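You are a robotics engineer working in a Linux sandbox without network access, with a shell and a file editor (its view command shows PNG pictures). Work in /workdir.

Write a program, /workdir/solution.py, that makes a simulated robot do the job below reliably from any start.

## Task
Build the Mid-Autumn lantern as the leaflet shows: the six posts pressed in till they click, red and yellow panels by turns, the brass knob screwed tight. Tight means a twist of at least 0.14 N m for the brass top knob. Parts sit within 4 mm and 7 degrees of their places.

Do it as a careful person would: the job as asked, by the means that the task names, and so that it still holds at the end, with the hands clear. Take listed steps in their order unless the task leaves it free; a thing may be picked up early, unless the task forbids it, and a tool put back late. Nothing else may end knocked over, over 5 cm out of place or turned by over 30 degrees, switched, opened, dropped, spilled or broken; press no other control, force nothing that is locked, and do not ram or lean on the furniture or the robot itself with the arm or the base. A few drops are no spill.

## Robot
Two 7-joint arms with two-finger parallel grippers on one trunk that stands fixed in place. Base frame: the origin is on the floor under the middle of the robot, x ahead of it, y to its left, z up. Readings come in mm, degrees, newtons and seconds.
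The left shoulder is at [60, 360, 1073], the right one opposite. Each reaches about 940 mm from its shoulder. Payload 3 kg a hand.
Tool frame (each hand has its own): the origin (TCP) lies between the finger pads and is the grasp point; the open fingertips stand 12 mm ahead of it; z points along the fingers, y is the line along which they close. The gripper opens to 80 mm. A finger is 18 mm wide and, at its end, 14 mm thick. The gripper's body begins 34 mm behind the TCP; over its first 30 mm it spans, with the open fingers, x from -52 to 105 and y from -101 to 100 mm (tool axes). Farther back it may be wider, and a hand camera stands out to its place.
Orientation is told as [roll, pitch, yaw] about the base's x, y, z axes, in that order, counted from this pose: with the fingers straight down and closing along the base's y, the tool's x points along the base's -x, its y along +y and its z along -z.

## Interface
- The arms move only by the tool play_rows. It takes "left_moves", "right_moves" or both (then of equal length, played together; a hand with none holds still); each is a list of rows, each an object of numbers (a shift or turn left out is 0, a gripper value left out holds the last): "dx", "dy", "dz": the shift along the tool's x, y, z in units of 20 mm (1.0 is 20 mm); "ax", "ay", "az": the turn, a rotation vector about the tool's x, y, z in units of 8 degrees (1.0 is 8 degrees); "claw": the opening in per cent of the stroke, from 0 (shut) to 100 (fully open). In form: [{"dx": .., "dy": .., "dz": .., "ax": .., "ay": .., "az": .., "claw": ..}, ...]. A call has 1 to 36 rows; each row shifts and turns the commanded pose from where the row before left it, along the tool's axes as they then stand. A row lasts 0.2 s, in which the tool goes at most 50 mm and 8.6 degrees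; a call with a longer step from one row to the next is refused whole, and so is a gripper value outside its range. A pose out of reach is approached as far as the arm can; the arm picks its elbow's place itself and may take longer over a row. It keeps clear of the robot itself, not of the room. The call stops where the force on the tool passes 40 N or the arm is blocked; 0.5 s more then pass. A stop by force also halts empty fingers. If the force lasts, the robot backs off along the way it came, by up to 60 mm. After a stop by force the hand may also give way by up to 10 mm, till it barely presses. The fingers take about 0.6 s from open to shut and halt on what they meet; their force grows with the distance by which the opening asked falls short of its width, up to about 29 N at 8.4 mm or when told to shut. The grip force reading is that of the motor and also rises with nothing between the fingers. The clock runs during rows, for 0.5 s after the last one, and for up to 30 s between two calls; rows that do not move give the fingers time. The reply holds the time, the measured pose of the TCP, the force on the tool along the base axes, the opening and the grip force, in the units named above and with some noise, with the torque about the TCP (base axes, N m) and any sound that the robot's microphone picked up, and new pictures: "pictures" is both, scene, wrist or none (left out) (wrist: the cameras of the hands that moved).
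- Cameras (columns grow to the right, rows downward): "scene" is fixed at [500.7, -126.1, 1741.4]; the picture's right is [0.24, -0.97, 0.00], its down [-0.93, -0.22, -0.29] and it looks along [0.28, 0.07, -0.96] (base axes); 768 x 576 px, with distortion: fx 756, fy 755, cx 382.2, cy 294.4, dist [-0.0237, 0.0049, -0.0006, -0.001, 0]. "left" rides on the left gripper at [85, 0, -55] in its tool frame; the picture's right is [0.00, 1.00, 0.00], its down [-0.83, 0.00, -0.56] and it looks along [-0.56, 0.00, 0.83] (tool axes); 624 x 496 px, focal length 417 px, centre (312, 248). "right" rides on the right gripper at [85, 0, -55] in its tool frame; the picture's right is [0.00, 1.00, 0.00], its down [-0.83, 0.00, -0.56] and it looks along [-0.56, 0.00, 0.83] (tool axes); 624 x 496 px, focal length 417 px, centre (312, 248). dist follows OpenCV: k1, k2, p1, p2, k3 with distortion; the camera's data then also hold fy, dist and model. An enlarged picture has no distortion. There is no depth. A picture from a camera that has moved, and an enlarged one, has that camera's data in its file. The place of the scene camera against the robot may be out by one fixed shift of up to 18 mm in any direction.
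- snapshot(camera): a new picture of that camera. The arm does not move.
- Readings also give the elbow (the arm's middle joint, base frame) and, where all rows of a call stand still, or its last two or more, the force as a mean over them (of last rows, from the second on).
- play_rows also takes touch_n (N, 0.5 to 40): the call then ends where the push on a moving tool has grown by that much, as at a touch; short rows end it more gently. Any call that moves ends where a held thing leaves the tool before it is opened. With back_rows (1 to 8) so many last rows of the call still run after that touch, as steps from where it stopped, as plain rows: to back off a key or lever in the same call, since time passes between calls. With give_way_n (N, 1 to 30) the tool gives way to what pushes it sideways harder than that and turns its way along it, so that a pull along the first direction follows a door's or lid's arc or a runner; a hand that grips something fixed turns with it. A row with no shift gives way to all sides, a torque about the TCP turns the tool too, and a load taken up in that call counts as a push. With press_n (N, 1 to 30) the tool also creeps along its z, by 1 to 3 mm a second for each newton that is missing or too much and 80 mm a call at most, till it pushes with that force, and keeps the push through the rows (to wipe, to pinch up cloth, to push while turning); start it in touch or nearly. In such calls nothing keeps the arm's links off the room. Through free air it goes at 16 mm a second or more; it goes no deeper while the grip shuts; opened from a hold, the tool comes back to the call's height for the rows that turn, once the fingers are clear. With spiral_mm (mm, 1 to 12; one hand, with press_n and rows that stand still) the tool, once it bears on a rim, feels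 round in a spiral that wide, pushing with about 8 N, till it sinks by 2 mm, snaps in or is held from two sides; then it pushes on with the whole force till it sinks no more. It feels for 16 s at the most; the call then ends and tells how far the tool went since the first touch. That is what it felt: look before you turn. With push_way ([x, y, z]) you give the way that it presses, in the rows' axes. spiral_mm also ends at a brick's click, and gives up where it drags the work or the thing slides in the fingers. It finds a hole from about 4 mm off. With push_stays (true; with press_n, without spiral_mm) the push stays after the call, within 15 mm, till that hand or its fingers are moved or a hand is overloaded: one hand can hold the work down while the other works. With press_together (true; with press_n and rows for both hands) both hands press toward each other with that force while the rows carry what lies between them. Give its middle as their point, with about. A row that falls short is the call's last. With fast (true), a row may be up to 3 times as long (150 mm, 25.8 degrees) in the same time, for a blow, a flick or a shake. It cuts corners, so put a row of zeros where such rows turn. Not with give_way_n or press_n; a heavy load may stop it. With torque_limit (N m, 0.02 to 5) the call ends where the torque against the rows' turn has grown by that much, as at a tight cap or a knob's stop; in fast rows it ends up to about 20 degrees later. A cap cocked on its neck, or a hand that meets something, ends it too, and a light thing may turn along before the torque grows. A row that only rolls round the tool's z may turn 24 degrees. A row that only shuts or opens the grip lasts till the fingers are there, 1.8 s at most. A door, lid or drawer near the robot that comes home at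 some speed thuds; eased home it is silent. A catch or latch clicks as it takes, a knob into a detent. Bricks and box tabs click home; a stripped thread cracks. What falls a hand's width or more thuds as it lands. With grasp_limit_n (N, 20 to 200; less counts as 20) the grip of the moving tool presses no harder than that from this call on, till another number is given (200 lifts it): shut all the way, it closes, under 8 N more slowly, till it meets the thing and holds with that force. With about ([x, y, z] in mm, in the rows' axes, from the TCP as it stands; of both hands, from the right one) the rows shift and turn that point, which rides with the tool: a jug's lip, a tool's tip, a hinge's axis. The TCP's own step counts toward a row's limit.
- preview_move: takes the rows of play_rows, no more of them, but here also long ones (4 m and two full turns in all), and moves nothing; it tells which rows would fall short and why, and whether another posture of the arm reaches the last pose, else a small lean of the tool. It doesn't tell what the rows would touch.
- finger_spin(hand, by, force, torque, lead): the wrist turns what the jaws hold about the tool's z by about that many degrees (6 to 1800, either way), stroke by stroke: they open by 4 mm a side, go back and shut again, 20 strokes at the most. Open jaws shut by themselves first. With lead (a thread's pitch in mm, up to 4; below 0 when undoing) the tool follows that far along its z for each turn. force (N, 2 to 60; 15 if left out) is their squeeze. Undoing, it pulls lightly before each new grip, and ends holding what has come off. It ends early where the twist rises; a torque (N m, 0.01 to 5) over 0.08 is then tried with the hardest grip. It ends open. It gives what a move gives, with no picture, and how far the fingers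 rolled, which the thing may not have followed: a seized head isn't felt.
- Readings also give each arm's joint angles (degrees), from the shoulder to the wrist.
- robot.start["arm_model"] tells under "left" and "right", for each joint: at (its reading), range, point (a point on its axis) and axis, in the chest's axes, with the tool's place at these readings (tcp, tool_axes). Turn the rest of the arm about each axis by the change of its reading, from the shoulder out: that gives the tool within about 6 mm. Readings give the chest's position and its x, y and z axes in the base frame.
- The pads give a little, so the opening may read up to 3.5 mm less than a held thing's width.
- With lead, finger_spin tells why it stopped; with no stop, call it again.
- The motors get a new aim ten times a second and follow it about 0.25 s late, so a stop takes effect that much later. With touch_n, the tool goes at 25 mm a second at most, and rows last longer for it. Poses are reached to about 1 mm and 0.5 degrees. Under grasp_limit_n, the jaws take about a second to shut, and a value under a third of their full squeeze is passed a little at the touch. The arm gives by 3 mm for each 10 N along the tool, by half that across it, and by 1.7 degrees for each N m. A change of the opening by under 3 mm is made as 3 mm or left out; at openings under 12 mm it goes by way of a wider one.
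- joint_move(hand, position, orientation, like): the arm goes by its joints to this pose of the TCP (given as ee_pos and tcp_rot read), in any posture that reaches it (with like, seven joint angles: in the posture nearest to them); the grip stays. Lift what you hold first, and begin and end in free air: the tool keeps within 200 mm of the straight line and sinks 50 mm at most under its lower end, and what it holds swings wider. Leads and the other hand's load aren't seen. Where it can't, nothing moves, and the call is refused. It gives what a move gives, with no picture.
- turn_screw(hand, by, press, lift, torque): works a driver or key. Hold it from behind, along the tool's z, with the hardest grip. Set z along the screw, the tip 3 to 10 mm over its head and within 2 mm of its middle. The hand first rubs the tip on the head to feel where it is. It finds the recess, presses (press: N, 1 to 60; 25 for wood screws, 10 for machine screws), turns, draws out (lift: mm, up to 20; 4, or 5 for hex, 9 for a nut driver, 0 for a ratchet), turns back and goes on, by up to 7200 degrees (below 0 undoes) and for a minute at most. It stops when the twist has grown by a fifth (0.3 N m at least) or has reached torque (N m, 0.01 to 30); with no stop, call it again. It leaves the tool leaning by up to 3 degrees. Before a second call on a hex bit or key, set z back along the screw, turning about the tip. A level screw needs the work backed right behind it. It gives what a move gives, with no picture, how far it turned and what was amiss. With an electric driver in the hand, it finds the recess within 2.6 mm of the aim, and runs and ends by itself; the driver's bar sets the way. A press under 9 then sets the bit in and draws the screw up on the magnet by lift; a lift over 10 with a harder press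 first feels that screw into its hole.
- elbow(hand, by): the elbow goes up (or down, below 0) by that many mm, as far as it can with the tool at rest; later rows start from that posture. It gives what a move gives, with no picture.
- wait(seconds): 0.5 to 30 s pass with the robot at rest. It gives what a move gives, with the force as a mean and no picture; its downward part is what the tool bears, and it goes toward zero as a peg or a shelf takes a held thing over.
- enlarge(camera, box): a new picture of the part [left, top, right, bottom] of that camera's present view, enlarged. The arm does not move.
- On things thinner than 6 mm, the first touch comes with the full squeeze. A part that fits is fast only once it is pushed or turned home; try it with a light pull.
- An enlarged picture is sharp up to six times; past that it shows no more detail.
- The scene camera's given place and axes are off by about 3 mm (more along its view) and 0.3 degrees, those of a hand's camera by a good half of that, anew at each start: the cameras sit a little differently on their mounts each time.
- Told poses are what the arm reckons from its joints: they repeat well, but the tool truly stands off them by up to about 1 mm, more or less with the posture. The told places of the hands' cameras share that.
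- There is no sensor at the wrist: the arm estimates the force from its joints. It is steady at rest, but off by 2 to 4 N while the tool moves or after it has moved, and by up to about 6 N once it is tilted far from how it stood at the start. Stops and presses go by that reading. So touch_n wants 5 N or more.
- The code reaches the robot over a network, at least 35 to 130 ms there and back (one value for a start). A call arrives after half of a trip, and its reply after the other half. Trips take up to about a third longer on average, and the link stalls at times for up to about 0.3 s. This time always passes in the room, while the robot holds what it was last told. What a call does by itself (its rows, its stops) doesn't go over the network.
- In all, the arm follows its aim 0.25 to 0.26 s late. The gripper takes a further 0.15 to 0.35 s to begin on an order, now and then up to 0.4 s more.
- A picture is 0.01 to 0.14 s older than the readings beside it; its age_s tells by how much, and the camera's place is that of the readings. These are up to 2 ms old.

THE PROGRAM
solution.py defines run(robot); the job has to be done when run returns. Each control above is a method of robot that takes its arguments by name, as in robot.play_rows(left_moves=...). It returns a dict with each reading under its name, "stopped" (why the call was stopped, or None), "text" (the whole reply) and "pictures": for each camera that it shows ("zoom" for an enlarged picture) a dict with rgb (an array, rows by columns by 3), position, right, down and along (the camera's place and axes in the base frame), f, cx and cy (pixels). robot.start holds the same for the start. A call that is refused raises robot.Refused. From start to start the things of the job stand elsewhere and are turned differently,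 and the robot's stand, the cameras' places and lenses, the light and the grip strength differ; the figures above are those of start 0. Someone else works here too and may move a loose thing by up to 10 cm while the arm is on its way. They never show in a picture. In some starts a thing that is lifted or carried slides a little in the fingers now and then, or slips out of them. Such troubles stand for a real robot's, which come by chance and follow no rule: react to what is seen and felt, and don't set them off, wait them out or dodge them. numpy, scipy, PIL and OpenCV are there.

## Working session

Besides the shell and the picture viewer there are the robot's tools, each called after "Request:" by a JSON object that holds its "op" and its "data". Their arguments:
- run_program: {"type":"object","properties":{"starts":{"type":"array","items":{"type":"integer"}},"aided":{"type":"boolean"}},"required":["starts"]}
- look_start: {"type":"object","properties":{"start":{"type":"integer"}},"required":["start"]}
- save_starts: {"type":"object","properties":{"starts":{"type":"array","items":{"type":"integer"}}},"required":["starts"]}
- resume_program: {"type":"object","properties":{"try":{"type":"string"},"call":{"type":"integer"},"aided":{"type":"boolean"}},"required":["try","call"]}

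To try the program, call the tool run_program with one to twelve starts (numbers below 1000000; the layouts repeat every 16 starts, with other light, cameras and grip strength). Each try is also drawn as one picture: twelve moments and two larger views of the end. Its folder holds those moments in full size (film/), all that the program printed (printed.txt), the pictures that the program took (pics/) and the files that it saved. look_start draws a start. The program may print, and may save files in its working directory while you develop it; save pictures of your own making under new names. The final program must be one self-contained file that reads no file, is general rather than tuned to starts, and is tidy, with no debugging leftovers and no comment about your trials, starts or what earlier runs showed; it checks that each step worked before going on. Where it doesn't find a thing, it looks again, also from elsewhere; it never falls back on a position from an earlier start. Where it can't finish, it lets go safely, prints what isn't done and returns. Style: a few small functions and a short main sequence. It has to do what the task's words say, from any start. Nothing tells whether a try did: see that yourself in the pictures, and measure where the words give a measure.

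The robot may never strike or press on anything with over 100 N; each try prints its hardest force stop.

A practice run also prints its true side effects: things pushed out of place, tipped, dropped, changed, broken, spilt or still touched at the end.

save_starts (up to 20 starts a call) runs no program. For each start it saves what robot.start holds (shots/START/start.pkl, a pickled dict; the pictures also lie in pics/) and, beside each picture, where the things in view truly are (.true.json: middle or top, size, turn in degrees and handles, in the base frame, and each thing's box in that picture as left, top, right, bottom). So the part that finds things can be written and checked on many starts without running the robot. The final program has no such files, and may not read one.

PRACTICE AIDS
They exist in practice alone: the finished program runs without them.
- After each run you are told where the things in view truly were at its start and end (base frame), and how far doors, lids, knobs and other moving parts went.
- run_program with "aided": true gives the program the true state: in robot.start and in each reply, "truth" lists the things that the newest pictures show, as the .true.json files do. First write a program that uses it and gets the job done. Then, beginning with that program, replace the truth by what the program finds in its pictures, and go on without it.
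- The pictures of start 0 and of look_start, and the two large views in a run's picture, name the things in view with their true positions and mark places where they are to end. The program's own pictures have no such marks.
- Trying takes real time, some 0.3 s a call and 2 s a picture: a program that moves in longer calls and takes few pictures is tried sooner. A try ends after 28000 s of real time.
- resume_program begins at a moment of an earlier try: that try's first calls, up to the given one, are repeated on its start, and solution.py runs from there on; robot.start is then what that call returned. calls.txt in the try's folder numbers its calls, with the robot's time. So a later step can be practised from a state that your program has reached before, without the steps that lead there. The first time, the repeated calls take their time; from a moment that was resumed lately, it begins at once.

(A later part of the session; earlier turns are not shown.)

```bash
cd /workdir && cat runs/035_start65/printed.txt | head -80; echo; cat runs/034_start65/printed.txt | head -30; ls runs/035_start65 | head; tail -30 runs/032_start65/full.txt; tail -22 runs/032_start66/full.txt; tail -22 runs/032_start67/full.txt
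```

```text
start (-44.0, -137.0)
run down -46/105:+0.00F0 -45/-14:-0.06F0 -46/-111:-0.07F0 -46/150:-0.02F0 -46/37:-0.09F0 -46/-76:+0.00F0
undo -42/-73:-0.15F5 -37/-66:-0.14F0
-37/-66:+0.03 -38/-66:+0.15 -41/-66:+0.14 -45/-66:+0.13 -46/-68:+0.12 -46/-71:+0.22 -47/-74:+0.30 -47/-74:+0.20 -47/-74:+0.22 -47/-74:+0.22 -48/-74:+0.13 -48/-74:-0.08 open -0.03
undo -47/-74:-0.11F4
undo -27/-74:-0.10F5 -18/-71:-0.04F0
-18/-71:+0.23 -21/-71:+0.24 -24/-72:+0.32 -27/-72:+0.30 -31/-72:+0.30 -34/-72:+0.36 -38/-72:+0.32 -40/-73:+0.27 -44/-73:+0.28 -45/-75:+0.42 -46/-78:+0.33 -47/-81:+0.53 open +0.22
undo -47/-79:-0.10F4
undo -46/-79:-0.09F5 -46/-77:-0.01F0
-48/-77:+0.14 -51/-77:+0.25 -51/-79:+0.29 -51/-79:+0.32 -51/-79:+0.40 -51/-80:+0.39 -52/-80:+0.17 -52/-80:+0.08 -52/-81:+0.03 -52/-81:-0.05 -52/-81:+0.06 -52/-81:+0.00 open +0.03
undo -52/-79:-0.02F3
undo -52/-77:-0.06F4 -52/-71:-0.07F1
-51/-73:+0.09 -53/-75:+0.17 -53/-75:+0.05 -53/-75:-0.02 -53/-76:+0.09 -53/-76:+0.17 -53/-77:+0.15 -53/-77:+0.14 -53/-78:+0.31 -53/-78:+0.29 -53/-78:+0.23 -53/-78:+0.02 open +0.07
undo -53/-55:-0.26F3
undo -53/-47:-0.15F3 -29/-47:-0.14F5
   0 24 8 -29/-70:+0.03F0 -31/-92:+0.05F0 -32/-102:+0.03F-0 -33/-125:+0.05F0 -32/-143:+0.02F-0
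undo -21/-142:-0.10F5 3/-142:-0.05F5
   2 24 8 -20/-143:+0.07F3 -29/-143:-0.02F2 -34/-143:+0.03F3 -34/-143:+0.01F2 -35/-143:+0.00F2
undo -20/-143:-0.05F8 3/-143:-0.04F6
   4 24 8 -20/-143:+0.10F6 -27/-143:+0.06F5 -29/-143:+0.09F4 -32/-143:+0.13F4 -32/-144:+0.12F5
undo -19/-144:-0.07F6 5/-144:-0.04F6
   4 24 24 -19/-144:+0.08F7 -32/-144:+0.09F4 -37/-144:+0.05F6 -40/-144:+0.05F4 -40/-144:+0.06F5
undo -20/-144:-0.12F6 4/-144:-0.02F5
   6 24 24 -20/-144:+0.05F10 -29/-144:+0.07F7 -35/-144:+0.08F7 -37/-144:+0.03F6 -38/-144:-0.04F8
undo -20/-144:-0.05F6 4/-144:-0.04F5
   6 24 8 -20/-144:+0.10F11 -27/-144:+0.06F7 -30/-144:+0.11F7 -31/-144:+0.11F6 -31/-145:+0.06F7
undo -18/-145:-0.08F5 4/-145:-0.02F6
   8 24 24 -19/-145:+0.04F15 -31/-145:+0.07F9 -35/-145:+0.04F9 -36/-145:+0.01F7 -36/-145:+0.05F10
undo -19/-145:-0.06F5 6/-145:-0.05F5
   4 48 24 -42/-145:+0.18F8 -45/-148:+0.02F2 -45/-152:+0.06F4 -61/-169:+0.17F5 -62/175:+0.12F3

Traceback (most recent call last):
  File "solution.py", line 1226, in run
    print('start',rel(robot))
                  ~~~^^^^^^^
  File "solution.py", line 1214, in rel
    return wrap(t['knob']['yaw']-t['base']['yaw']),t['base']['yaw']
                ~^^^^^^^^
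KeyError: 'knob'
calls.txt
film.png
log.txt
printed.txt
solution.py
truth.txt
   again base 0.6 0.58 [614.4  -42.44] 25
   again post rack 0.64 0.68 [ 678.1 -280.5] 165
   again panel rack 0.56 0.58 [ 692.5 -301.1] 38
   measured knob 0.69 [-0.8 -0.1  0. ]
   stroke 120 216 0.18 [641.2, -54.4, 929.5] 
   stroke 45 0 0.1 [640.7, -54.6, 929.5] 
   stroke -45 0 0.08 [641.0, -55.0, 929.2] 
   stroke 45 0 0.08 [640.4, -54.7, 928.9] 
   stroke 120 216 0.07 [641.4, -54.7, 929.5] 
   stroke 120 216 0.14 [640.8, -54.6, 929.6] 
   stroke -45 0 0.16 [641.0, -55.1, 929.6] 
   stroke 45 0 0.13 [641.0, -53.9, 929.2] 
   stroke -45 0 0.13 [641.2, -55.2, 929.2] 
   stroke 45 0 0.11 [640.9, -54.8, 929.8] 
   stroke -45 0 0.09 [641.2, -54.7, 929.4] 
   stroke 45 0 0.11 [640.8, -54.8, 929.9] 
   stroke -45 0 0.15 [640.8, -55.0, 929.1] 
   stroke 45 0 0.12 [641.0, -54.8, 929.7] 
   stroke -45 0 0.13 [641.2, -54.9, 929.6] 
   stroke 45 0 0.09 [641.1, -55.0, 929.5] 
   stroke -45 0 0.11 [641.3, -54.6, 929.0] 
   stroke 45 0 0.03 [640.7, -54.5, 929.5] 
   stroke -45 0 0.08 [641.3, -54.3, 929.6] 
   stroke 45 0 0.0 [641.2, -54.4, 929.1] 
   stroke -45 0 0.02 [641.1, -54.4, 930.0] 
   stroke 120 216 0.11 [640.8, -54.5, 929.2] 
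   stroke -45 0 0.18 [641.0, -54.6, 929.0] 
   stroke 45 0 0.19 [641.3, -54.4, 929.7] 
   stroke -45 0 0.2 [641.3, -54.9, 929.4] 
done
picked knob 21.0 [ 0.28 -0.16  0.8 ]
   measured knob 0.78 [-1.2  -0.46  1.51]
   measured rod 0.93 [ 0.43  0.64 -0.  ]
   steered [-0.06 -0.03]
   short 0.47745922844944744 [1.5, -1.6, -4.9]
   over the tip -0.1225407715505753
   stroke 120 216 0.1 [630.8, -53.4, 928.8] 
   stroke 45 0 -0.01 [630.9, -53.3, 928.8] 
   stroke -45 0 0.0 [631.6, -53.2, 928.7] 
   stroke 120 216 -0.01 [631.1, -52.9, 928.8] 
   stroke 120 216 0.02 [631.0, -53.4, 929.0] 
   stroke 120 216 0.07 [631.2, -53.2, 928.5] 
   stroke 120 216 -0.04 [631.1, -53.4, 929.1] 
   stroke 120 216 0.0 [631.1, -52.6, 929.2] 
   stroke 120 216 -0.03 [631.2, -53.4, 929.2] 
   stroke 120 216 0.24 [631.3, -53.8, 929.0] 
   stroke -45 0 0.23 [631.0, -52.9, 929.1] 
   stroke 45 0 0.14 [631.1, -52.8, 928.7] 
   stroke -45 0 0.04 [631.8, -52.9, 929.1] 
   stroke 45 0 0.04 [631.1, -53.5, 928.7] 
   stroke 120 216 0.26 [631.0, -53.3, 928.8] 
done
picked lying knob 20.8 [-0.78  0.94 -0.09]
knob [611.7  211.32] 0.0 [1.0, 0.8888888888888888]
plan knob left (0, 16, 0, 0, 21, 16) [11.2, 10.5] [611.7  211.32 736.    -0.     0.  ] [ 634.18 -102.03  934.13   39.61   -0.  ]
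   measured knob 1.0 [-1.51 -1.74  0.  ]
picked knob 21.0 [ 0.21 -0.04  0.5 ]
   measured knob 0.83 [ 0.58 -0.1  -0.31]
   measured rod 0.79 [0.12 0.12 0.  ]
   steered [ 0.27 -0.66]
   short -0.13335087508937704 [-0.6, -0.6, 0.6]
   over the tip -1.9333508750893316
   stroke 120 216 0.01 [633.5, -101.6, 928.6] 
   stroke 120 216 -0.09 [633.8, -101.8, 928.2] 
   stroke 120 216 0.01 [634.2, -101.9, 928.9] 
   stroke 120 216 -0.06 [633.7, -101.8, 928.3] 
   stroke 120 216 0.0 [633.6, -101.2, 928.8] 
   stroke 120 216 -0.15 [633.7, -102.3, 928.5] 
   stroke 120 216 -0.09 [633.9, -101.9, 928.8] 
   stroke 120 216 0.0 [633.9, -102.2, 928.7] 
   stroke 120 216 0.18 [634.2, -101.6, 928.9] 
   stroke 45 0 0.22 [633.9, -101.5, 928.7] 
   stroke -45 0 0.19 [633.6, -101.7, 928.8] 
done
```

```bash
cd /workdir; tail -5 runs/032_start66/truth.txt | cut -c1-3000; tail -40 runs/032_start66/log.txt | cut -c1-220
```

```text
492 [{'name': 'lantern base', 'centre': [632.0, -53.0, 822.0], 'size': [166.0, 144.0, 204.0], 'yaw': -77.0, 'tilt': 0, 'foot_top_z': [720.0, 924.0]}, {'name': 'red silk panel', 'centre': [649.0, 4.0, 794.0], 'size': [48.0, 4.0, 116.0], 'yaw': 163.0, 'tilt': 0, 'foot_top_z': [736.0, 852.0]}, {'name': 'yellow silk panel', 'centre': [616.0, -105.0, 794.0], 'size': [48.0, 4.0, 116.0], 'yaw': -17.0, 'tilt': 4, 'foot_top_z': [736.0, 852.0]}, {'name': 'red silk panel', 'centre': [669.0, -94.0, 794.0], 'size': [48.0, 4.0, 116.0], 'yaw': -137.0, 'tilt': 4, 'foot_top_z': [736.0, 852.0]}, {'name': 'shadow drum', 'centre': [633.0, -52.0, 797.0], 'size': [54.0, 54.0, 79.0], 'yaw': 120.0, 'tilt': 0, 'foot_top_z': [758.0, 837.0]}, {'name': 'yellow silk panel', 'centre': [686.0, -40.0, 794.0], 'size': [48.0, 4.0, 116.0], 'yaw': -77.0, 'tilt': 4, 'foot_top_z': [736.0, 852.0]}, {'name':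 'red silk panel', 'centre': [575.0, -66.0, 794.0], 'size': [48.0, 4.0, 116.0], 'yaw': -77.0, 'tilt': 0, 'foot_top_z': [736.0, 852.0]}, {'name': 'yellow silk panel', 'centre': [592.0, -10.0, 794.0], 'size': [48.0, 4.0, 116.0], 'yaw': -137.0, 'tilt': 0, 'foot_top_z': [736.0, 852.0]}, {'name': 'green lantern roof', 'centre': [631.0, -53.0, 891.0], 'size': [158.0, 158.0, 42.0], 'yaw': -85.0, 'tilt': 0, 'foot_top_z': [870.0, 912.0]}, {'name': 'electric candle', 'centre': [632.0, -53.0, 778.0], 'size': [38.0, 38.0, 84.0], 'yaw': 59.0, 'tilt': 0, 'foot_top_z': [736.0, 820.0]}, {'name': 'six-sided top frame', 'centre': [632.0, -53.0, 863.0], 'size': [155.0, 134.0, 14.0], 'yaw': -17.0, 'tilt': 0, 'foot_top_z': [856.0, 870.0]}, {'name': 'bamboo post', 'centre': [682.0, -6.0, 802.0], 'size': [12.0, 12.0, 131.0], 'yaw': -61.0, 'tilt': 0, 'foot_top_z': [736.0, 867.0]}, {'name': 'bamboo post', 'centre': [617.0, 14.0, 802.0], 'size': [12.0, 12.0, 131.0], 'yaw': -17.0, 'tilt': 0, 'foot_top_z': [736.0, 867.0]}, {'name': 'bamboo post', 'centre': [567.0, -33.0, 802.0], 'size': [12.0, 12.0, 131.0], 'yaw': -32.0, 'tilt': 0, 'foot_top_z': [736.0, 867.0]}, {'name': 'bamboo post', 'centre': [583.0, -99.0, 802.0], 'size': [12.0, 12.0, 131.0], 'yaw': 73.0, 'tilt': 0, 'foot_top_z': [736.0, 867.0]}, {'name': 'bamboo post', 'centre': [648.0, -119.0, 802.0], 'size': [12.0, 12.0, 131.0], 'yaw': 88.0, 'tilt': 0, 'foot_top_z': [736.0, 867.0]}]
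510 [{'name': 'lantern base', 'centre': [632.0, -53.0, 822.0], 'size': [166.0, 144.0, 204.0], 'yaw': -77.0, 'tilt': 0, 'foot_top_z': [720.0, 924.0]}, {'name': 'red silk panel', 'centre': [649.0, 4.0, 794.0], 'size': [48.0, 4.0, 116.0], 'yaw': 163.0, 'tilt': 0, 'foot_top_z': [736.0, 852.0]}, {'name': 'yellow silk panel', 'centre': [616.0, -105.0, 794.0], 'size': [48.0, 4.0, 116.0], 'yaw': -17.0, 'tilt': 4, 'foot_top_z': [736.0, 852.0]}, {'name': 'red silk panel', 'centre': [669.0, -94.0, 794.0], 'size': [48.0, 4.0, 116.0], 'yaw': -137.0, 'tilt': 4, 'foot_top_z': [736.0, 852.0]}, {'name': 'shadow drum', 'centre': [633.0, -52.0, 797.0], 'size': [54.0, 54.0, 79.0], 'yaw': 120.0, 'tilt': 0, 'foot_top_z': [758.0, 837.0]}, {'name': 'yellow silk panel', 'centre': [686.0, -40.0, 794.0], 'size': [48.0, 4.0, 116.0], 'yaw': -77.0, 'tilt': 4, 'foot_top_z': [736.0, 852.0]}, {'name': 'red silk panel', 'centre': [575.0, -66.0, 794.0], 'size': [48.0, 4.0, 116.0], 'yaw': -77.0, 'tilt': 0, 'foot_top_z': [736.0, 852.0]}, {'name': 'yellow silk panel', 'centre': [592.0, -10.0, 794.0], 'size': [48.0, 4.0, 116.0], 'yaw': -137.0, 'tilt': 0, 'foot_top_z': [736.0, 852.0]}, {'name': 'green lantern roof', 'centre': [631.0, -53.0, 891.0], 'size': [158.0, 158.0, 42.0], 'yaw': -85.0, 'tilt': 0, 'foot_top_z': [870.0, 912.0]}, {'name': 'electric candle', 'centre': [632.0, -53.0, 778.0], 'size': [38.0, 38.0, 84.0], 'yaw': 59.0, 'tilt': 0, 'foot_top_z': [736.0, 820.0]}, {'name': 'six-sided top frame', 'centre': [632.0, -53.0, 863.0], 'size': [155.0, 134.0, 14.0], 'yaw': -17.0, 'tilt': 0, 'foot_top_z': [856.0, 870.0]}, {'name': 'bamboo post', 'centre': [682.0, -6.0, 802.0], 'size': [12.0, 12.0, 131.0], 'yaw': -61.0, 'tilt': 0, 'foot_top_z': [736.0, 867.0]}, {'name': 'bamboo post', 'centre': [617.0, 14.0, 802.0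], 'size': [12.0, 12.0, 131.0], 'yaw': -17.0, 'tilt': 0, 'foot_top_z': [736.0, 867.0]}, {'name': 'bamboo post', 'centre': [567.0, -33.0, 802.0], 'size': [12.0, 12.0, 131.0], 'yaw': -32.0, 'tilt': 0, 'foot_top_z': [736.0, 867.0]}, {'name': 'bamboo post', 'centre': [583.0, -99.0, 802.0], 'size': [12.0, 12.0, 131.0], 'yaw': 73.0, 'tilt': 0, 'foot_top_z': [736.0, 867.0]}, {'name': 'bamboo post', 'centre': [648.0, -119.0, 802.0], 'size': [12.0, 12.0, 131.0], 'yaw': 88.0, 'tilt': 0, 'foot_top_z': [736.0, 867.0]}]
514 [{'name': 'lantern base', 'centre': [632.0, -53.0, 822.0], 'size': [166.0, 144.0, 204.0], 'yaw': -77.0, 'tilt': 0, 'foot_top_z': [720.0, 924.0]}, {'name': 'red silk panel', 'centre': [649.0, 4.0, 794.0], 'size': [48.0, 4.0, 116.0], 'yaw': 163.0, 'tilt': 0, 'foot_top_z': [736.0, 852.0]}, {'name': 'yellow silk panel', 'centre': [616.0, -105.0, 794.0], 'size': [48.0, 4.0, 116.0], 'yaw': -17.0, 'tilt': 4, 'foot_top_z': [736.0, 852.0]}, {'name': 'red silk panel', 'centre': [669.0, -94.0, 794.0], 'size': [48.0, 4.0, 116.0], 'yaw': -137.0, 'tilt': 4, 'foot_top_z': [736.0, 852.0]}, {'name': 'shadow drum', 'centre': [633.0, -52.0, 797.0], 'size': [54.0, 54.0, 79.0], 'yaw': 120.0, 'tilt': 0, 'foot_top_z': [758.0, 837.0]}, {'name': 'yellow silk panel', 'centre': [686.0, -40.0, 794.0], 'size': [48.0, 4.0, 116.0], 'yaw': -77.0, 'tilt': 4, 'foot_top_z': [736.0, 852.0]}, {'name': 'red silk panel', 'centre': [575.0, -66.0, 794.0], 'size': [48.0, 4.0, 116.0], 'yaw': -77.0, 'tilt': 0, 'foot_top_z': [736.0, 852.0]}, {'name': 'yellow silk panel', 'centre': [592.0, -10.0, 794.0], 'size': [48.0, 4.0, 116.0], 'yaw': -137.0, 'tilt': 0, 'foot_top_z': [736.0, 852.0]}, {'name': 'green lantern roof', 'centre': [631.0, -53.0, 891.0], 'size': [158.0, 158.0, 42.0], 'yaw': -85.0, 'tilt': 0, 'foot_top_z':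 [870.0, 912.0]}, {'name': 'electric candle', 'centre': [632.0, -53.0, 778.0], 'size': [38.0, 38.0, 84.0], 'yaw': 59.0, 'tilt': 0, 'foot_top_z': [736.0, 820.0]}, {'name': 'six-sided top frame', 'centre': [632.0, -53.0, 863.0], 'size': [155.0, 134.0, 14.0], 'yaw': -17.0, 'tilt': 0, 'foot_top_z': [856.0, 870.0]}, {'name': 'bamboo post', 'centre': [682.0, -6.0, 802.0], 'size': [12.0, 12.0, 131.0], 'yaw': -61.0, 'tilt': 0, 'foot_top_z': [736.0, 867.0]}, {'name': 'bamboo post', 'centre': [617.0, 14.0, 802.0], 'size': [12.0, 12.0, 131.0], 'yaw': -17.0, 'tilt': 0, 'foot_top_z': [736.0, 867.0]}, {'name': 'bamboo post', 'centre': [567.0, -33.0, 802.0], 'size': [12.0, 12.0, 131.0], 'yaw': -32.0, 'tilt': 0, 'foot_top_z': [736.0, 867.0]}, {'name': 'bamboo post', 'centre': [583.0, -99.0, 802.0], 'size': [12.0, 12.0, 131.0], 'yaw': 73.0, 'tilt': 0, 'foot_top_z': [736.0, 867.0]}, {'name': 'bamboo post', 'centre': [648.0, -119.0, 802.0], 'size': [12.0, 12.0, 131.0], 'yaw': 88.0, 'tilt': 0, 'foot_top_z': [736.0, 867.0]}]
522 [{'name': 'lantern base', 'centre': [632.0, -53.0, 822.0], 'size': [166.0, 144.0, 204.0], 'yaw': -77.0, 'tilt': 0, 'foot_top_z': [720.0, 924.0]}, {'name': 'red silk panel', 'centre': [649.0, 4.0, 794.0], 'size': [48.0, 4.0, 116.0], 'yaw': 163.0, 'tilt': 0, 'foot_top_z': [736.0, 852.0]}, {'name': 'yellow silk panel', 'centre': [616.0, -105.0, 794.0], 'size': [48.0, 4.0, 116.0], 'yaw': -17.0, 'tilt': 4, 'foot_top_z': [736.0, 852.0]}, {'name': 'red silk panel', 'centre': [669.0, -94.0, 794.0], 'size': [48.0, 4.0, 116.0], 'yaw': -137.0, 'tilt': 4, 'foot_top_z': [736.0, 852.0]}, {'name': 'shadow drum', 'centre': [633.0, -52.0, 797.0], 'size': [54.0, 54.0, 79.0], 'yaw': 120.0, 'tilt': 0, 'foot_top_z': [758.0, 837.0]}, {'name': 'yellow silk panel', 'centre': [686.0, -40.0,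 794.0], 'size': [48.0, 4.0, 116.0], 'yaw': -77.0, 'tilt': 4, 'foot_top_z': [736.0, 852.0]}, {'name': 'red silk panel', 'centre': [575.0, -66.0, 794.0], 'size': [48.0, 4.0, 116.0], 'yaw': -77.0, 'tilt': 0, 'foot_top_z': [736.0, 852.0]}, {'name': 'yellow silk panel', 'centre': [592.0, -10.0, 794.0], 'size': [48.0, 4.0, 116.0], 'yaw': -137.0, 'tilt': 0, 'foot_top_z': [736.0, 852.0]}, {'name': 'green lantern roof', 'centre': [631.0, -53.0, 891.0], 'size': [158.0, 158.0, 42.0], 'yaw': -85.0, 'tilt': 0, 'foot_top_z': [870.0, 912.0]}, {'name': 'electric candle', 'centre': [632.0, -53.0, 778.0], 'size': [38.0, 38.0, 84.0], 'yaw': 59.0, 'tilt': 0, 'foot_top_z': [736.0, 820.0]}, {'name': 'six-sided top frame', 'centre': [632.0, -53.0, 863.0], 'size': [155.0, 134.0, 14.0], 'yaw': -17.0, 'tilt': 0, 'foot_top_z': [856.0, 870.0]}, {'name': 'bamboo post', 'centre': [682.0, -6.0, 802.0], 'size': [12.0, 12.0, 131.0], 'yaw': -61.0, 'tilt': 0, 'foot_top_z': [736.0, 867.0]}, {'name': 'bamboo post', 'centre': [617.0, 14.0, 802.0], 'size': [12.0, 12.0, 131.0], 'yaw': -17.0, 'tilt': 0, 'foot_top_z': [736.0, 867.0]}, {'name': 'bamboo post', 'centre': [567.0, -33.0, 802.0], 'size': [12.0, 12.0, 131.0], 'yaw': -32.0, 'tilt': 0, 'foot_top_z': [736.0, 867.0]}, {'name': 'bamboo post', 'centre': [583.0, -99.0, 802.0], 'size': [12.0, 12.0, 131.0], 'yaw': 73.0, 'tilt': 0, 'foot_top_z': [736.0, 867.0]}, {'name': 'bamboo post', 'centre': [648.0, -119.0, 802.0], 'size': [12.0, 12.0, 131.0], 'yaw': 88.0, 'tilt': 0, 'foot_top_z': [736.0, 867.0]}]
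523 [{'name': 'lantern base', 'centre': [632.0, -53.0, 822.0], 'size': [166.0, 144.0, 204.0], 'yaw': -77.0, 'tilt': 0, 'foot_top_z': [720.0, 924.0]}, {'name': 'red silk panel', 'centre': [649.0, 4.0, 794.0], 'size': [48.0, 4.0, 116.0], 'yaw': 163.0, 'tilt': 0, 'foot_top_z': [736.0, 852.0]}, {'name': 'yellow silk panel', 'centre': [616.0, -105.0, 794.0], 'size': [48.0, 4.0, 116.0], 'yaw': -17.0, 'tilt': 4, 'foot_top_z': [736.0, 852.0]}, {'name': 'red silk panel', 'centre': [669.0, -94.0, 794.0], 'size': [48.0, 4.0, 116.0], 'yaw': -137.0, 'tilt': 4, 'foot_top_z': [736.0, 852.0]}, {'name': 'shadow drum', 'centre': [633.0, -52.0, 797.0], 'size': [54.0, 54.0, 79.0], 'yaw': 120.0, 'tilt': 0, 'foot_top_z': [758.0, 837.0]}, {'name': 'yellow silk panel', 'centre': [686.0, -40.0, 794.0], 'size': [48.0, 4.0, 116.0], 'yaw': -77.0, 'tilt': 4, 'foot_top_z': [736.0, 852.0]}, {'name': 'red silk panel', 'centre': [575.0, -66.0, 794.0], 'size': [48.0, 4.0, 116.0], 'yaw': -77.0, 'tilt': 0, 'foot_top_z': [736.0, 852.0]}, {'name': 'yellow silk panel', 'centre': [592.0, -10.0, 794.0], 'size': [48.0, 4.0, 116.0], 'yaw': -137.0, 'tilt': 0, 'foot_top_z': [736.0, 852.0]}, {'name': 'green lantern roof', 'centre': [631.0, -53.0, 891.0], 'size': [158.0, 158.0, 42.0], 'yaw': -85.0, 'tilt': 0, 'foot_top_z': [870.0, 912.0]}, {'name': 'electric candle', 'centre': [632.0, -53.0, 778.0], 'size': [38.0, 38.0, 84.0], 'yaw': 59.0, 'tilt': 0, 'foot_top_z': [736.0, 820.0]}, {'name': 'six-sided top frame', 'centre': [632.0, -53.0, 863.0], 'size': [155.0, 134.0, 14.0], 'yaw': -17.0, 'tilt': 0, 'foot_top_z': [856.0, 870.0]}, {'name': 'bamboo post', 'centre': [682.0, -6.0, 802.0], 'size': [12.0, 12.0, 131.0], 'yaw': -61.0, 'tilt': 0, 'foot_top_z': [736.0, 867.0]}, {'name': 'bamboo post', 'centre': [617.0, 14.0, 802.0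], 'size': [12.0, 12.0, 131.0], 'yaw': -17.0, 'tilt': 0, 'foot_top_z': [736.0, 867.0]}, {'name': 'bamboo post', 'centre': [567.0, -33.0, 802.0], 'size': [12.0, 12.0, 131.0], 'yaw': -32.0, 'tilt': 0, 'foot_top_z': [736.0, 867.0]}, {'name': 'bamboo post', 'centre': [583.0, -99.0, 802.0], 'size': [12.0, 12.0, 131.0], 'yaw': 73.0, 'tilt': 0, 'foot_top_z': [736.0, 867.0]}, {'name': 'bamboo post', 'centre': [648.0, -119.0, 802.0], 'size': [12.0, 12.0, 131.0], 'yaw': 88.0, 'tilt': 0, 'foot_top_z': [736.0, 867.0]}]
612 l play_rows 6 {} t1081.7 [631.3, -53.5, 929.1] [0.1, 0.0, -125.9] F[1.3, 0.0, -2.4] w36.4 g0.0 q[30.9, 35.9, 6.2, 88.0, -4.4, 56.2, -87.5]   [2.7s]
613 l play_rows 3 {} t1083.3 [631.5, -53.5, 929.0] [0.1, 0.0, -125.9] F[3.3, -0.7, -2.8] w21.0 g32.1 q[30.9, 36.0, 6.2, 87.9, -4.4, 56.3, -87.6]   [7.0s]
614 l play_rows 2 {} t1084.5 [631.5, -53.4, 928.9] [0.1, 0.0, -125.9] F[3.6, -0.7, -3.3] w21.0 g31.5 q[30.9, 36.0, 6.2, 87.9, -4.4, 56.3, -87.6]   [8.1s]
615 l play_rows 4 {} t1085.9 [631.7, -53.5, 928.8] [0.2, 0.0, -125.9] F[3.3, -0.4, 3.4] w21.0 g31.7 q[30.8, 36.1, 6.2, 87.9, -4.4, 56.1, -87.6]   [9.3s]
616 l play_rows 5 {} t1087.4 [630.6, -54.3, 928.4] [0.1, 0.2, -149.8] F[-2.4, -0.2, 1.1] w20.6 g32.1 q[29.0, 36.2, 8.6, 88.0, -6.3, 56.2, -110.3]   [11.9s]
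617 l play_rows 3 {} t1089.4 [630.5, -54.3, 928.4] [0.1, 0.2, -149.8] F[-1.0, 0.3, -3.6] w35.7 g0.0 q[29.0, 36.2, 8.6, 88.0, -6.3, 56.1, -110.3]   [7.8s]
618 l play_rows 4 {} t1090.8 [631.0, -52.9, 929.1] [0.1, 0.2, -149.8] F[0.7, 1.2, -2.5] w35.7 g0.0 q[28.9, 36.0, 8.7, 88.1, -6.3, 56.1, -110.4]   [2.1s]
619 l play_rows 7 {} t1092.8 [631.3, -53.2, 929.3] [0.2, 0.2, -36.0] F[2.8, 0.1, -1.6] w35.7 g0.1 q[44.6, 36.5, -10.9, 87.5, 7.5, 56.9, -4.3]   [2.9s]
620 l play_rows 3 {} t1094.3 [631.3, -53.6, 929.3] [0.1, 0.2, -36.1] F[-0.5, -1.3, -1.9] w21.3 g31.8 q[44.6, 36.5, -10.8, 87.5, 7.6, 56.9, -4.3]   [6.7s]
621 l play_rows 2 {} t1095.3 [631.3, -53.6, 929.2] [0.1, 0.2, -36.1] F[-0.6, -1.1, -1.8] w21.3 g32.3 q[44.6, 36.5, -10.8, 87.5, 7.5, 56.9, -4.3]   [4.6s]
622 l play_rows 4 {} t1096.7 [630.8, -53.9, 929.0] [0.2, 0.1, -36.1] F[-1.6, -1.2, 3.9] w21.3 g32.0 q[44.7, 36.5, -10.9, 87.6, 7.4, 56.7, -4.2]   [7.9s]
623 l play_rows 5 {} t1098.2 [631.9, -53.4, 927.9] [0.0, 0.0, -59.5] F[2.1, -0.5, 3.3] w20.6 g32.2 q[40.9, 36.2, -6.3, 87.7, 4.4, 56.3, -26.1]   [11.7s]
624 l play_rows 3 {} t1100.2 [631.9, -53.4, 927.9] [0.0, 0.0, -59.4] F[2.1, 0.9, -1.1] w35.7 g0.0 q[40.9, 36.2, -6.3, 87.7, 4.4, 56.3, -26.1]   [8.0s]
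625 l play_rows 4 {} t1101.6 [631.1, -52.8, 928.7] [0.0, 0.0, -59.9] F[1.3, 0.5, -1.0] w35.7 g0.0 q[40.9, 36.0, -6.2, 88.0, 4.3, 56.3, -26.5]   [2.0s]
626 l play_rows 5 {} t1103.2 [631.3, -52.9, 929.7] [-0.4, 0.2, -125.9] F[-0.8, 0.5, -3.5] w35.7 g0.2 q[30.9, 36.2, 6.2, 87.4, -4.6, 57.0, -87.4]   [2.5s]
627 l play_rows 3 {} t1104.8 [631.1, -52.8, 929.5] [-0.3, 0.2, -125.8] F[-1.9, 0.7, -2.6] w21.3 g31.6 q[30.9, 36.1, 6.2, 87.6, -4.6, 56.9, -87.3]   [6.9s]
628 l play_rows 2 {} t1105.7 [631.1, -52.8, 929.5] [-0.3, 0.2, -125.8] F[-1.9, 0.6, -2.7] w21.3 g31.8 q[30.9, 36.1, 6.2, 87.6, -4.6, 56.9, -87.3]   [5.1s]
629 l play_rows 4 {} t1107.1 [631.5, -53.1, 929.6] [-0.3, 0.2, -125.8] F[-5.0, 2.4, 4.9] w21.3 g32.0 q[30.9, 36.3, 6.2, 87.3, -4.6, 57.0, -87.3]   [7.3s]
630 l play_rows 5 {} t1108.7 [631.8, -53.3, 928.4] [0.1, 0.1, -149.7] F[0.0, 3.2, 4.6] w20.6 g31.7 q[27.1, 36.4, 10.8, 87.8, -7.7, 56.4, -109.5]   [10.0s]
631 l play_rows 3 {} t1110.5 [631.8, -53.2, 928.3] [0.1, 0.1, -149.7] F[1.7, 0.7, 0.0] w35.7 g0.1 q[27.1, 36.4, 10.8, 87.9, -7.7, 56.3, -109.5]   [7.0s]
632 l play_rows 4 {} t1111.9 [631.8, -52.9, 929.1] [0.1, 0.1, -149.7] F[-0.2, 0.7, -1.3] w35.7 g0.2 q[27.1, 36.3, 10.9, 87.9, -7.7, 56.4, -109.5]   [2.0s]
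633 l play_rows 7 {} t1113.8 [631.0, -53.4, 928.4] [0.0, 0.0, -36.0] F[0.0, -0.3, -3.1] w35.7 g0.1 q[41.4, 36.1, -6.8, 87.9, 4.8, 56.3, -2.8]   [2.8s]
634 l play_rows 3 {} t1116.2 [630.7, -53.8, 927.9] [0.0, 0.1, -36.1] F[1.1, -0.9, -3.0] w21.0 g31.9 q[41.4, 36.1, -6.8, 87.8, 4.8, 56.4, -2.8]   [10.6s]
635 l play_rows 2 {} t1117.9 [631.1, -53.7, 929.1] [0.0, 0.1, -36.0] F[0.8, -1.1, -2.4] w21.0 g31.8 q[41.4, 36.0, -6.8, 87.8, 4.8, 56.5, -2.8]   [8.7s]
636 l play_rows 4 {} t1119.3 [631.6, -53.2, 927.7] [-0.1, 0.0, -36.0] F[2.2, 0.2, -1.2] w21.0 g32.3 q[41.3, 36.2, -6.7, 87.8, 4.9, 56.3, -2.9]   [8.2s]
637 l play_rows 5 {} t1120.9 [631.1, -53.3, 927.7] [-0.1, 0.0, -59.8] F[0.7, -0.4, 0.7] w21.0 g32.5 q[39.5, 36.1, -4.4, 87.9, 3.3, 56.2, -25.8]   [11.9s]
638 l play_rows 3 {} t1123.2 [631.1, -53.5, 924.6] [-0.1, 0.0, -59.8] F[2.0, 1.5, -2.3] w36.0 g0.1 q[39.4, 36.3, -4.4, 88.0, 3.3, 55.9, -25.8]   [6.0s]
639 l play_rows 4 {} t1124.6 [631.1, -53.5, 928.7] [-0.1, 0.0, -59.8] F[1.4, 0.3, -2.9] w36.0 g0.1 q[39.4, 35.9, -4.4, 87.9, 3.2, 56.3, -25.7]   [1.9s]
640 l play_rows 7 {} t1126.5 [631.2, -53.6, 929.2] [-0.1, 0.1, 39.1] F[-1.6, 1.9, -0.6] w36.0 g0.0 q[51.6, 37.5, -19.7, 87.6, 14.3, 57.3, 67.0]   [3.2s]
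641 l play_rows 3 {} t1128.3 [631.4, -53.8, 929.2] [0.0, 0.1, 39.0] F[1.1, 0.0, -0.6] w20.6 g32.4 q[51.6, 37.6, -19.7, 87.5, 14.3, 57.4, 67.0]   [8.1s]
642 l play_rows 11 {} t1131.1 [631.5, -53.1, 929.0] [-0.1, 0.1, -176.8] F[2.7, -0.1, -0.8] w20.6 g31.9 q[22.8, 37.1, 16.4, 87.7, -11.9, 57.0, -134.2]   [34.1s]
643 l play_rows 4 {} t1132.5 [631.6, -53.1, 929.0] [-0.1, 0.1, -176.8] F[0.0, 1.7, 5.9] w20.6 g32.1 q[22.8, 37.1, 16.4, 87.6, -12.0, 57.0, -134.2]   [8.6s]
644 l play_rows 5 {} t1134.0 [631.6, -53.6, 928.9] [0.0, 0.0, 159.8] F[1.4, 1.2, 7.0] w21.0 g31.8 q[19.3, 37.9, 20.9, 87.4, -15.1, 57.5, -156.0]   [12.9s]
645 l play_rows 3 {} t1136.0 [631.6, -53.5, 928.8] [0.0, 0.0, 159.8] F[2.3, 0.2, -0.4] w36.0 g0.0 q[19.2, 37.9, 20.9, 87.4, -15.1, 57.4, -156.0]   [7.9s]
646 l play_rows 4 {} t1137.4 [631.0, -53.3, 928.8] [0.0, 0.0, 159.3] F[0.9, 1.2, -2.4] w36.0 g0.0 q[19.1, 37.8, 21.0, 87.6, -15.1, 57.4, -156.4]   [1.6s]
647 l play_rows 3 {} t1138.8 [631.0, -53.4, 928.7] [0.0, 0.0, 159.3] F[0.9, 1.2, -2.4] w39.9 g0.0 q[19.1, 37.8, 21.0, 87.6, -15.1, 57.4, -156.4]   [1.6s]
648 l play_rows 3 {} t1140.0 [631.2, -53.7, 965.1] [0.0, 0.0, 159.3] F[2.2, 0.9, -2.0] w39.9 g0.2 q[18.7, 35.4, 21.9, 86.1, -14.3, 61.3, -156.9]   [1.4s]
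649 l play_rows 31 {} t1146.8 [482.3, 450.2, 1082.6] [0.1, -0.2, -0.4] F[-0.4, 0.5, -1.6] w39.9 g0.0 q[-12.0, -20.7, 0.0, 138.9, -0.1, 61.6, -12.4]   [8.1s]
650 l play_rows 3 {} t1147.9 [480.1, 449.9, 1080.6] [0.3, 0.3, 0.1] F[2.3, 1.1, -1.8] w39.9 g0.0 q[-12.1, -20.7, 0.2, 139.1, -0.3, 61.9, -11.7]   [1.9s]
651 r play_rows 3 {} t1149.1 [480.1, -449.5, 1079.6] [0.0, 0.0, -0.1] F[0.2, 0.2, 0.6] w20.6 g0.1 q[13.1, -22.7, -23.3, 139.1, -10.0, 62.3, -3.8]   [1.6s]
```

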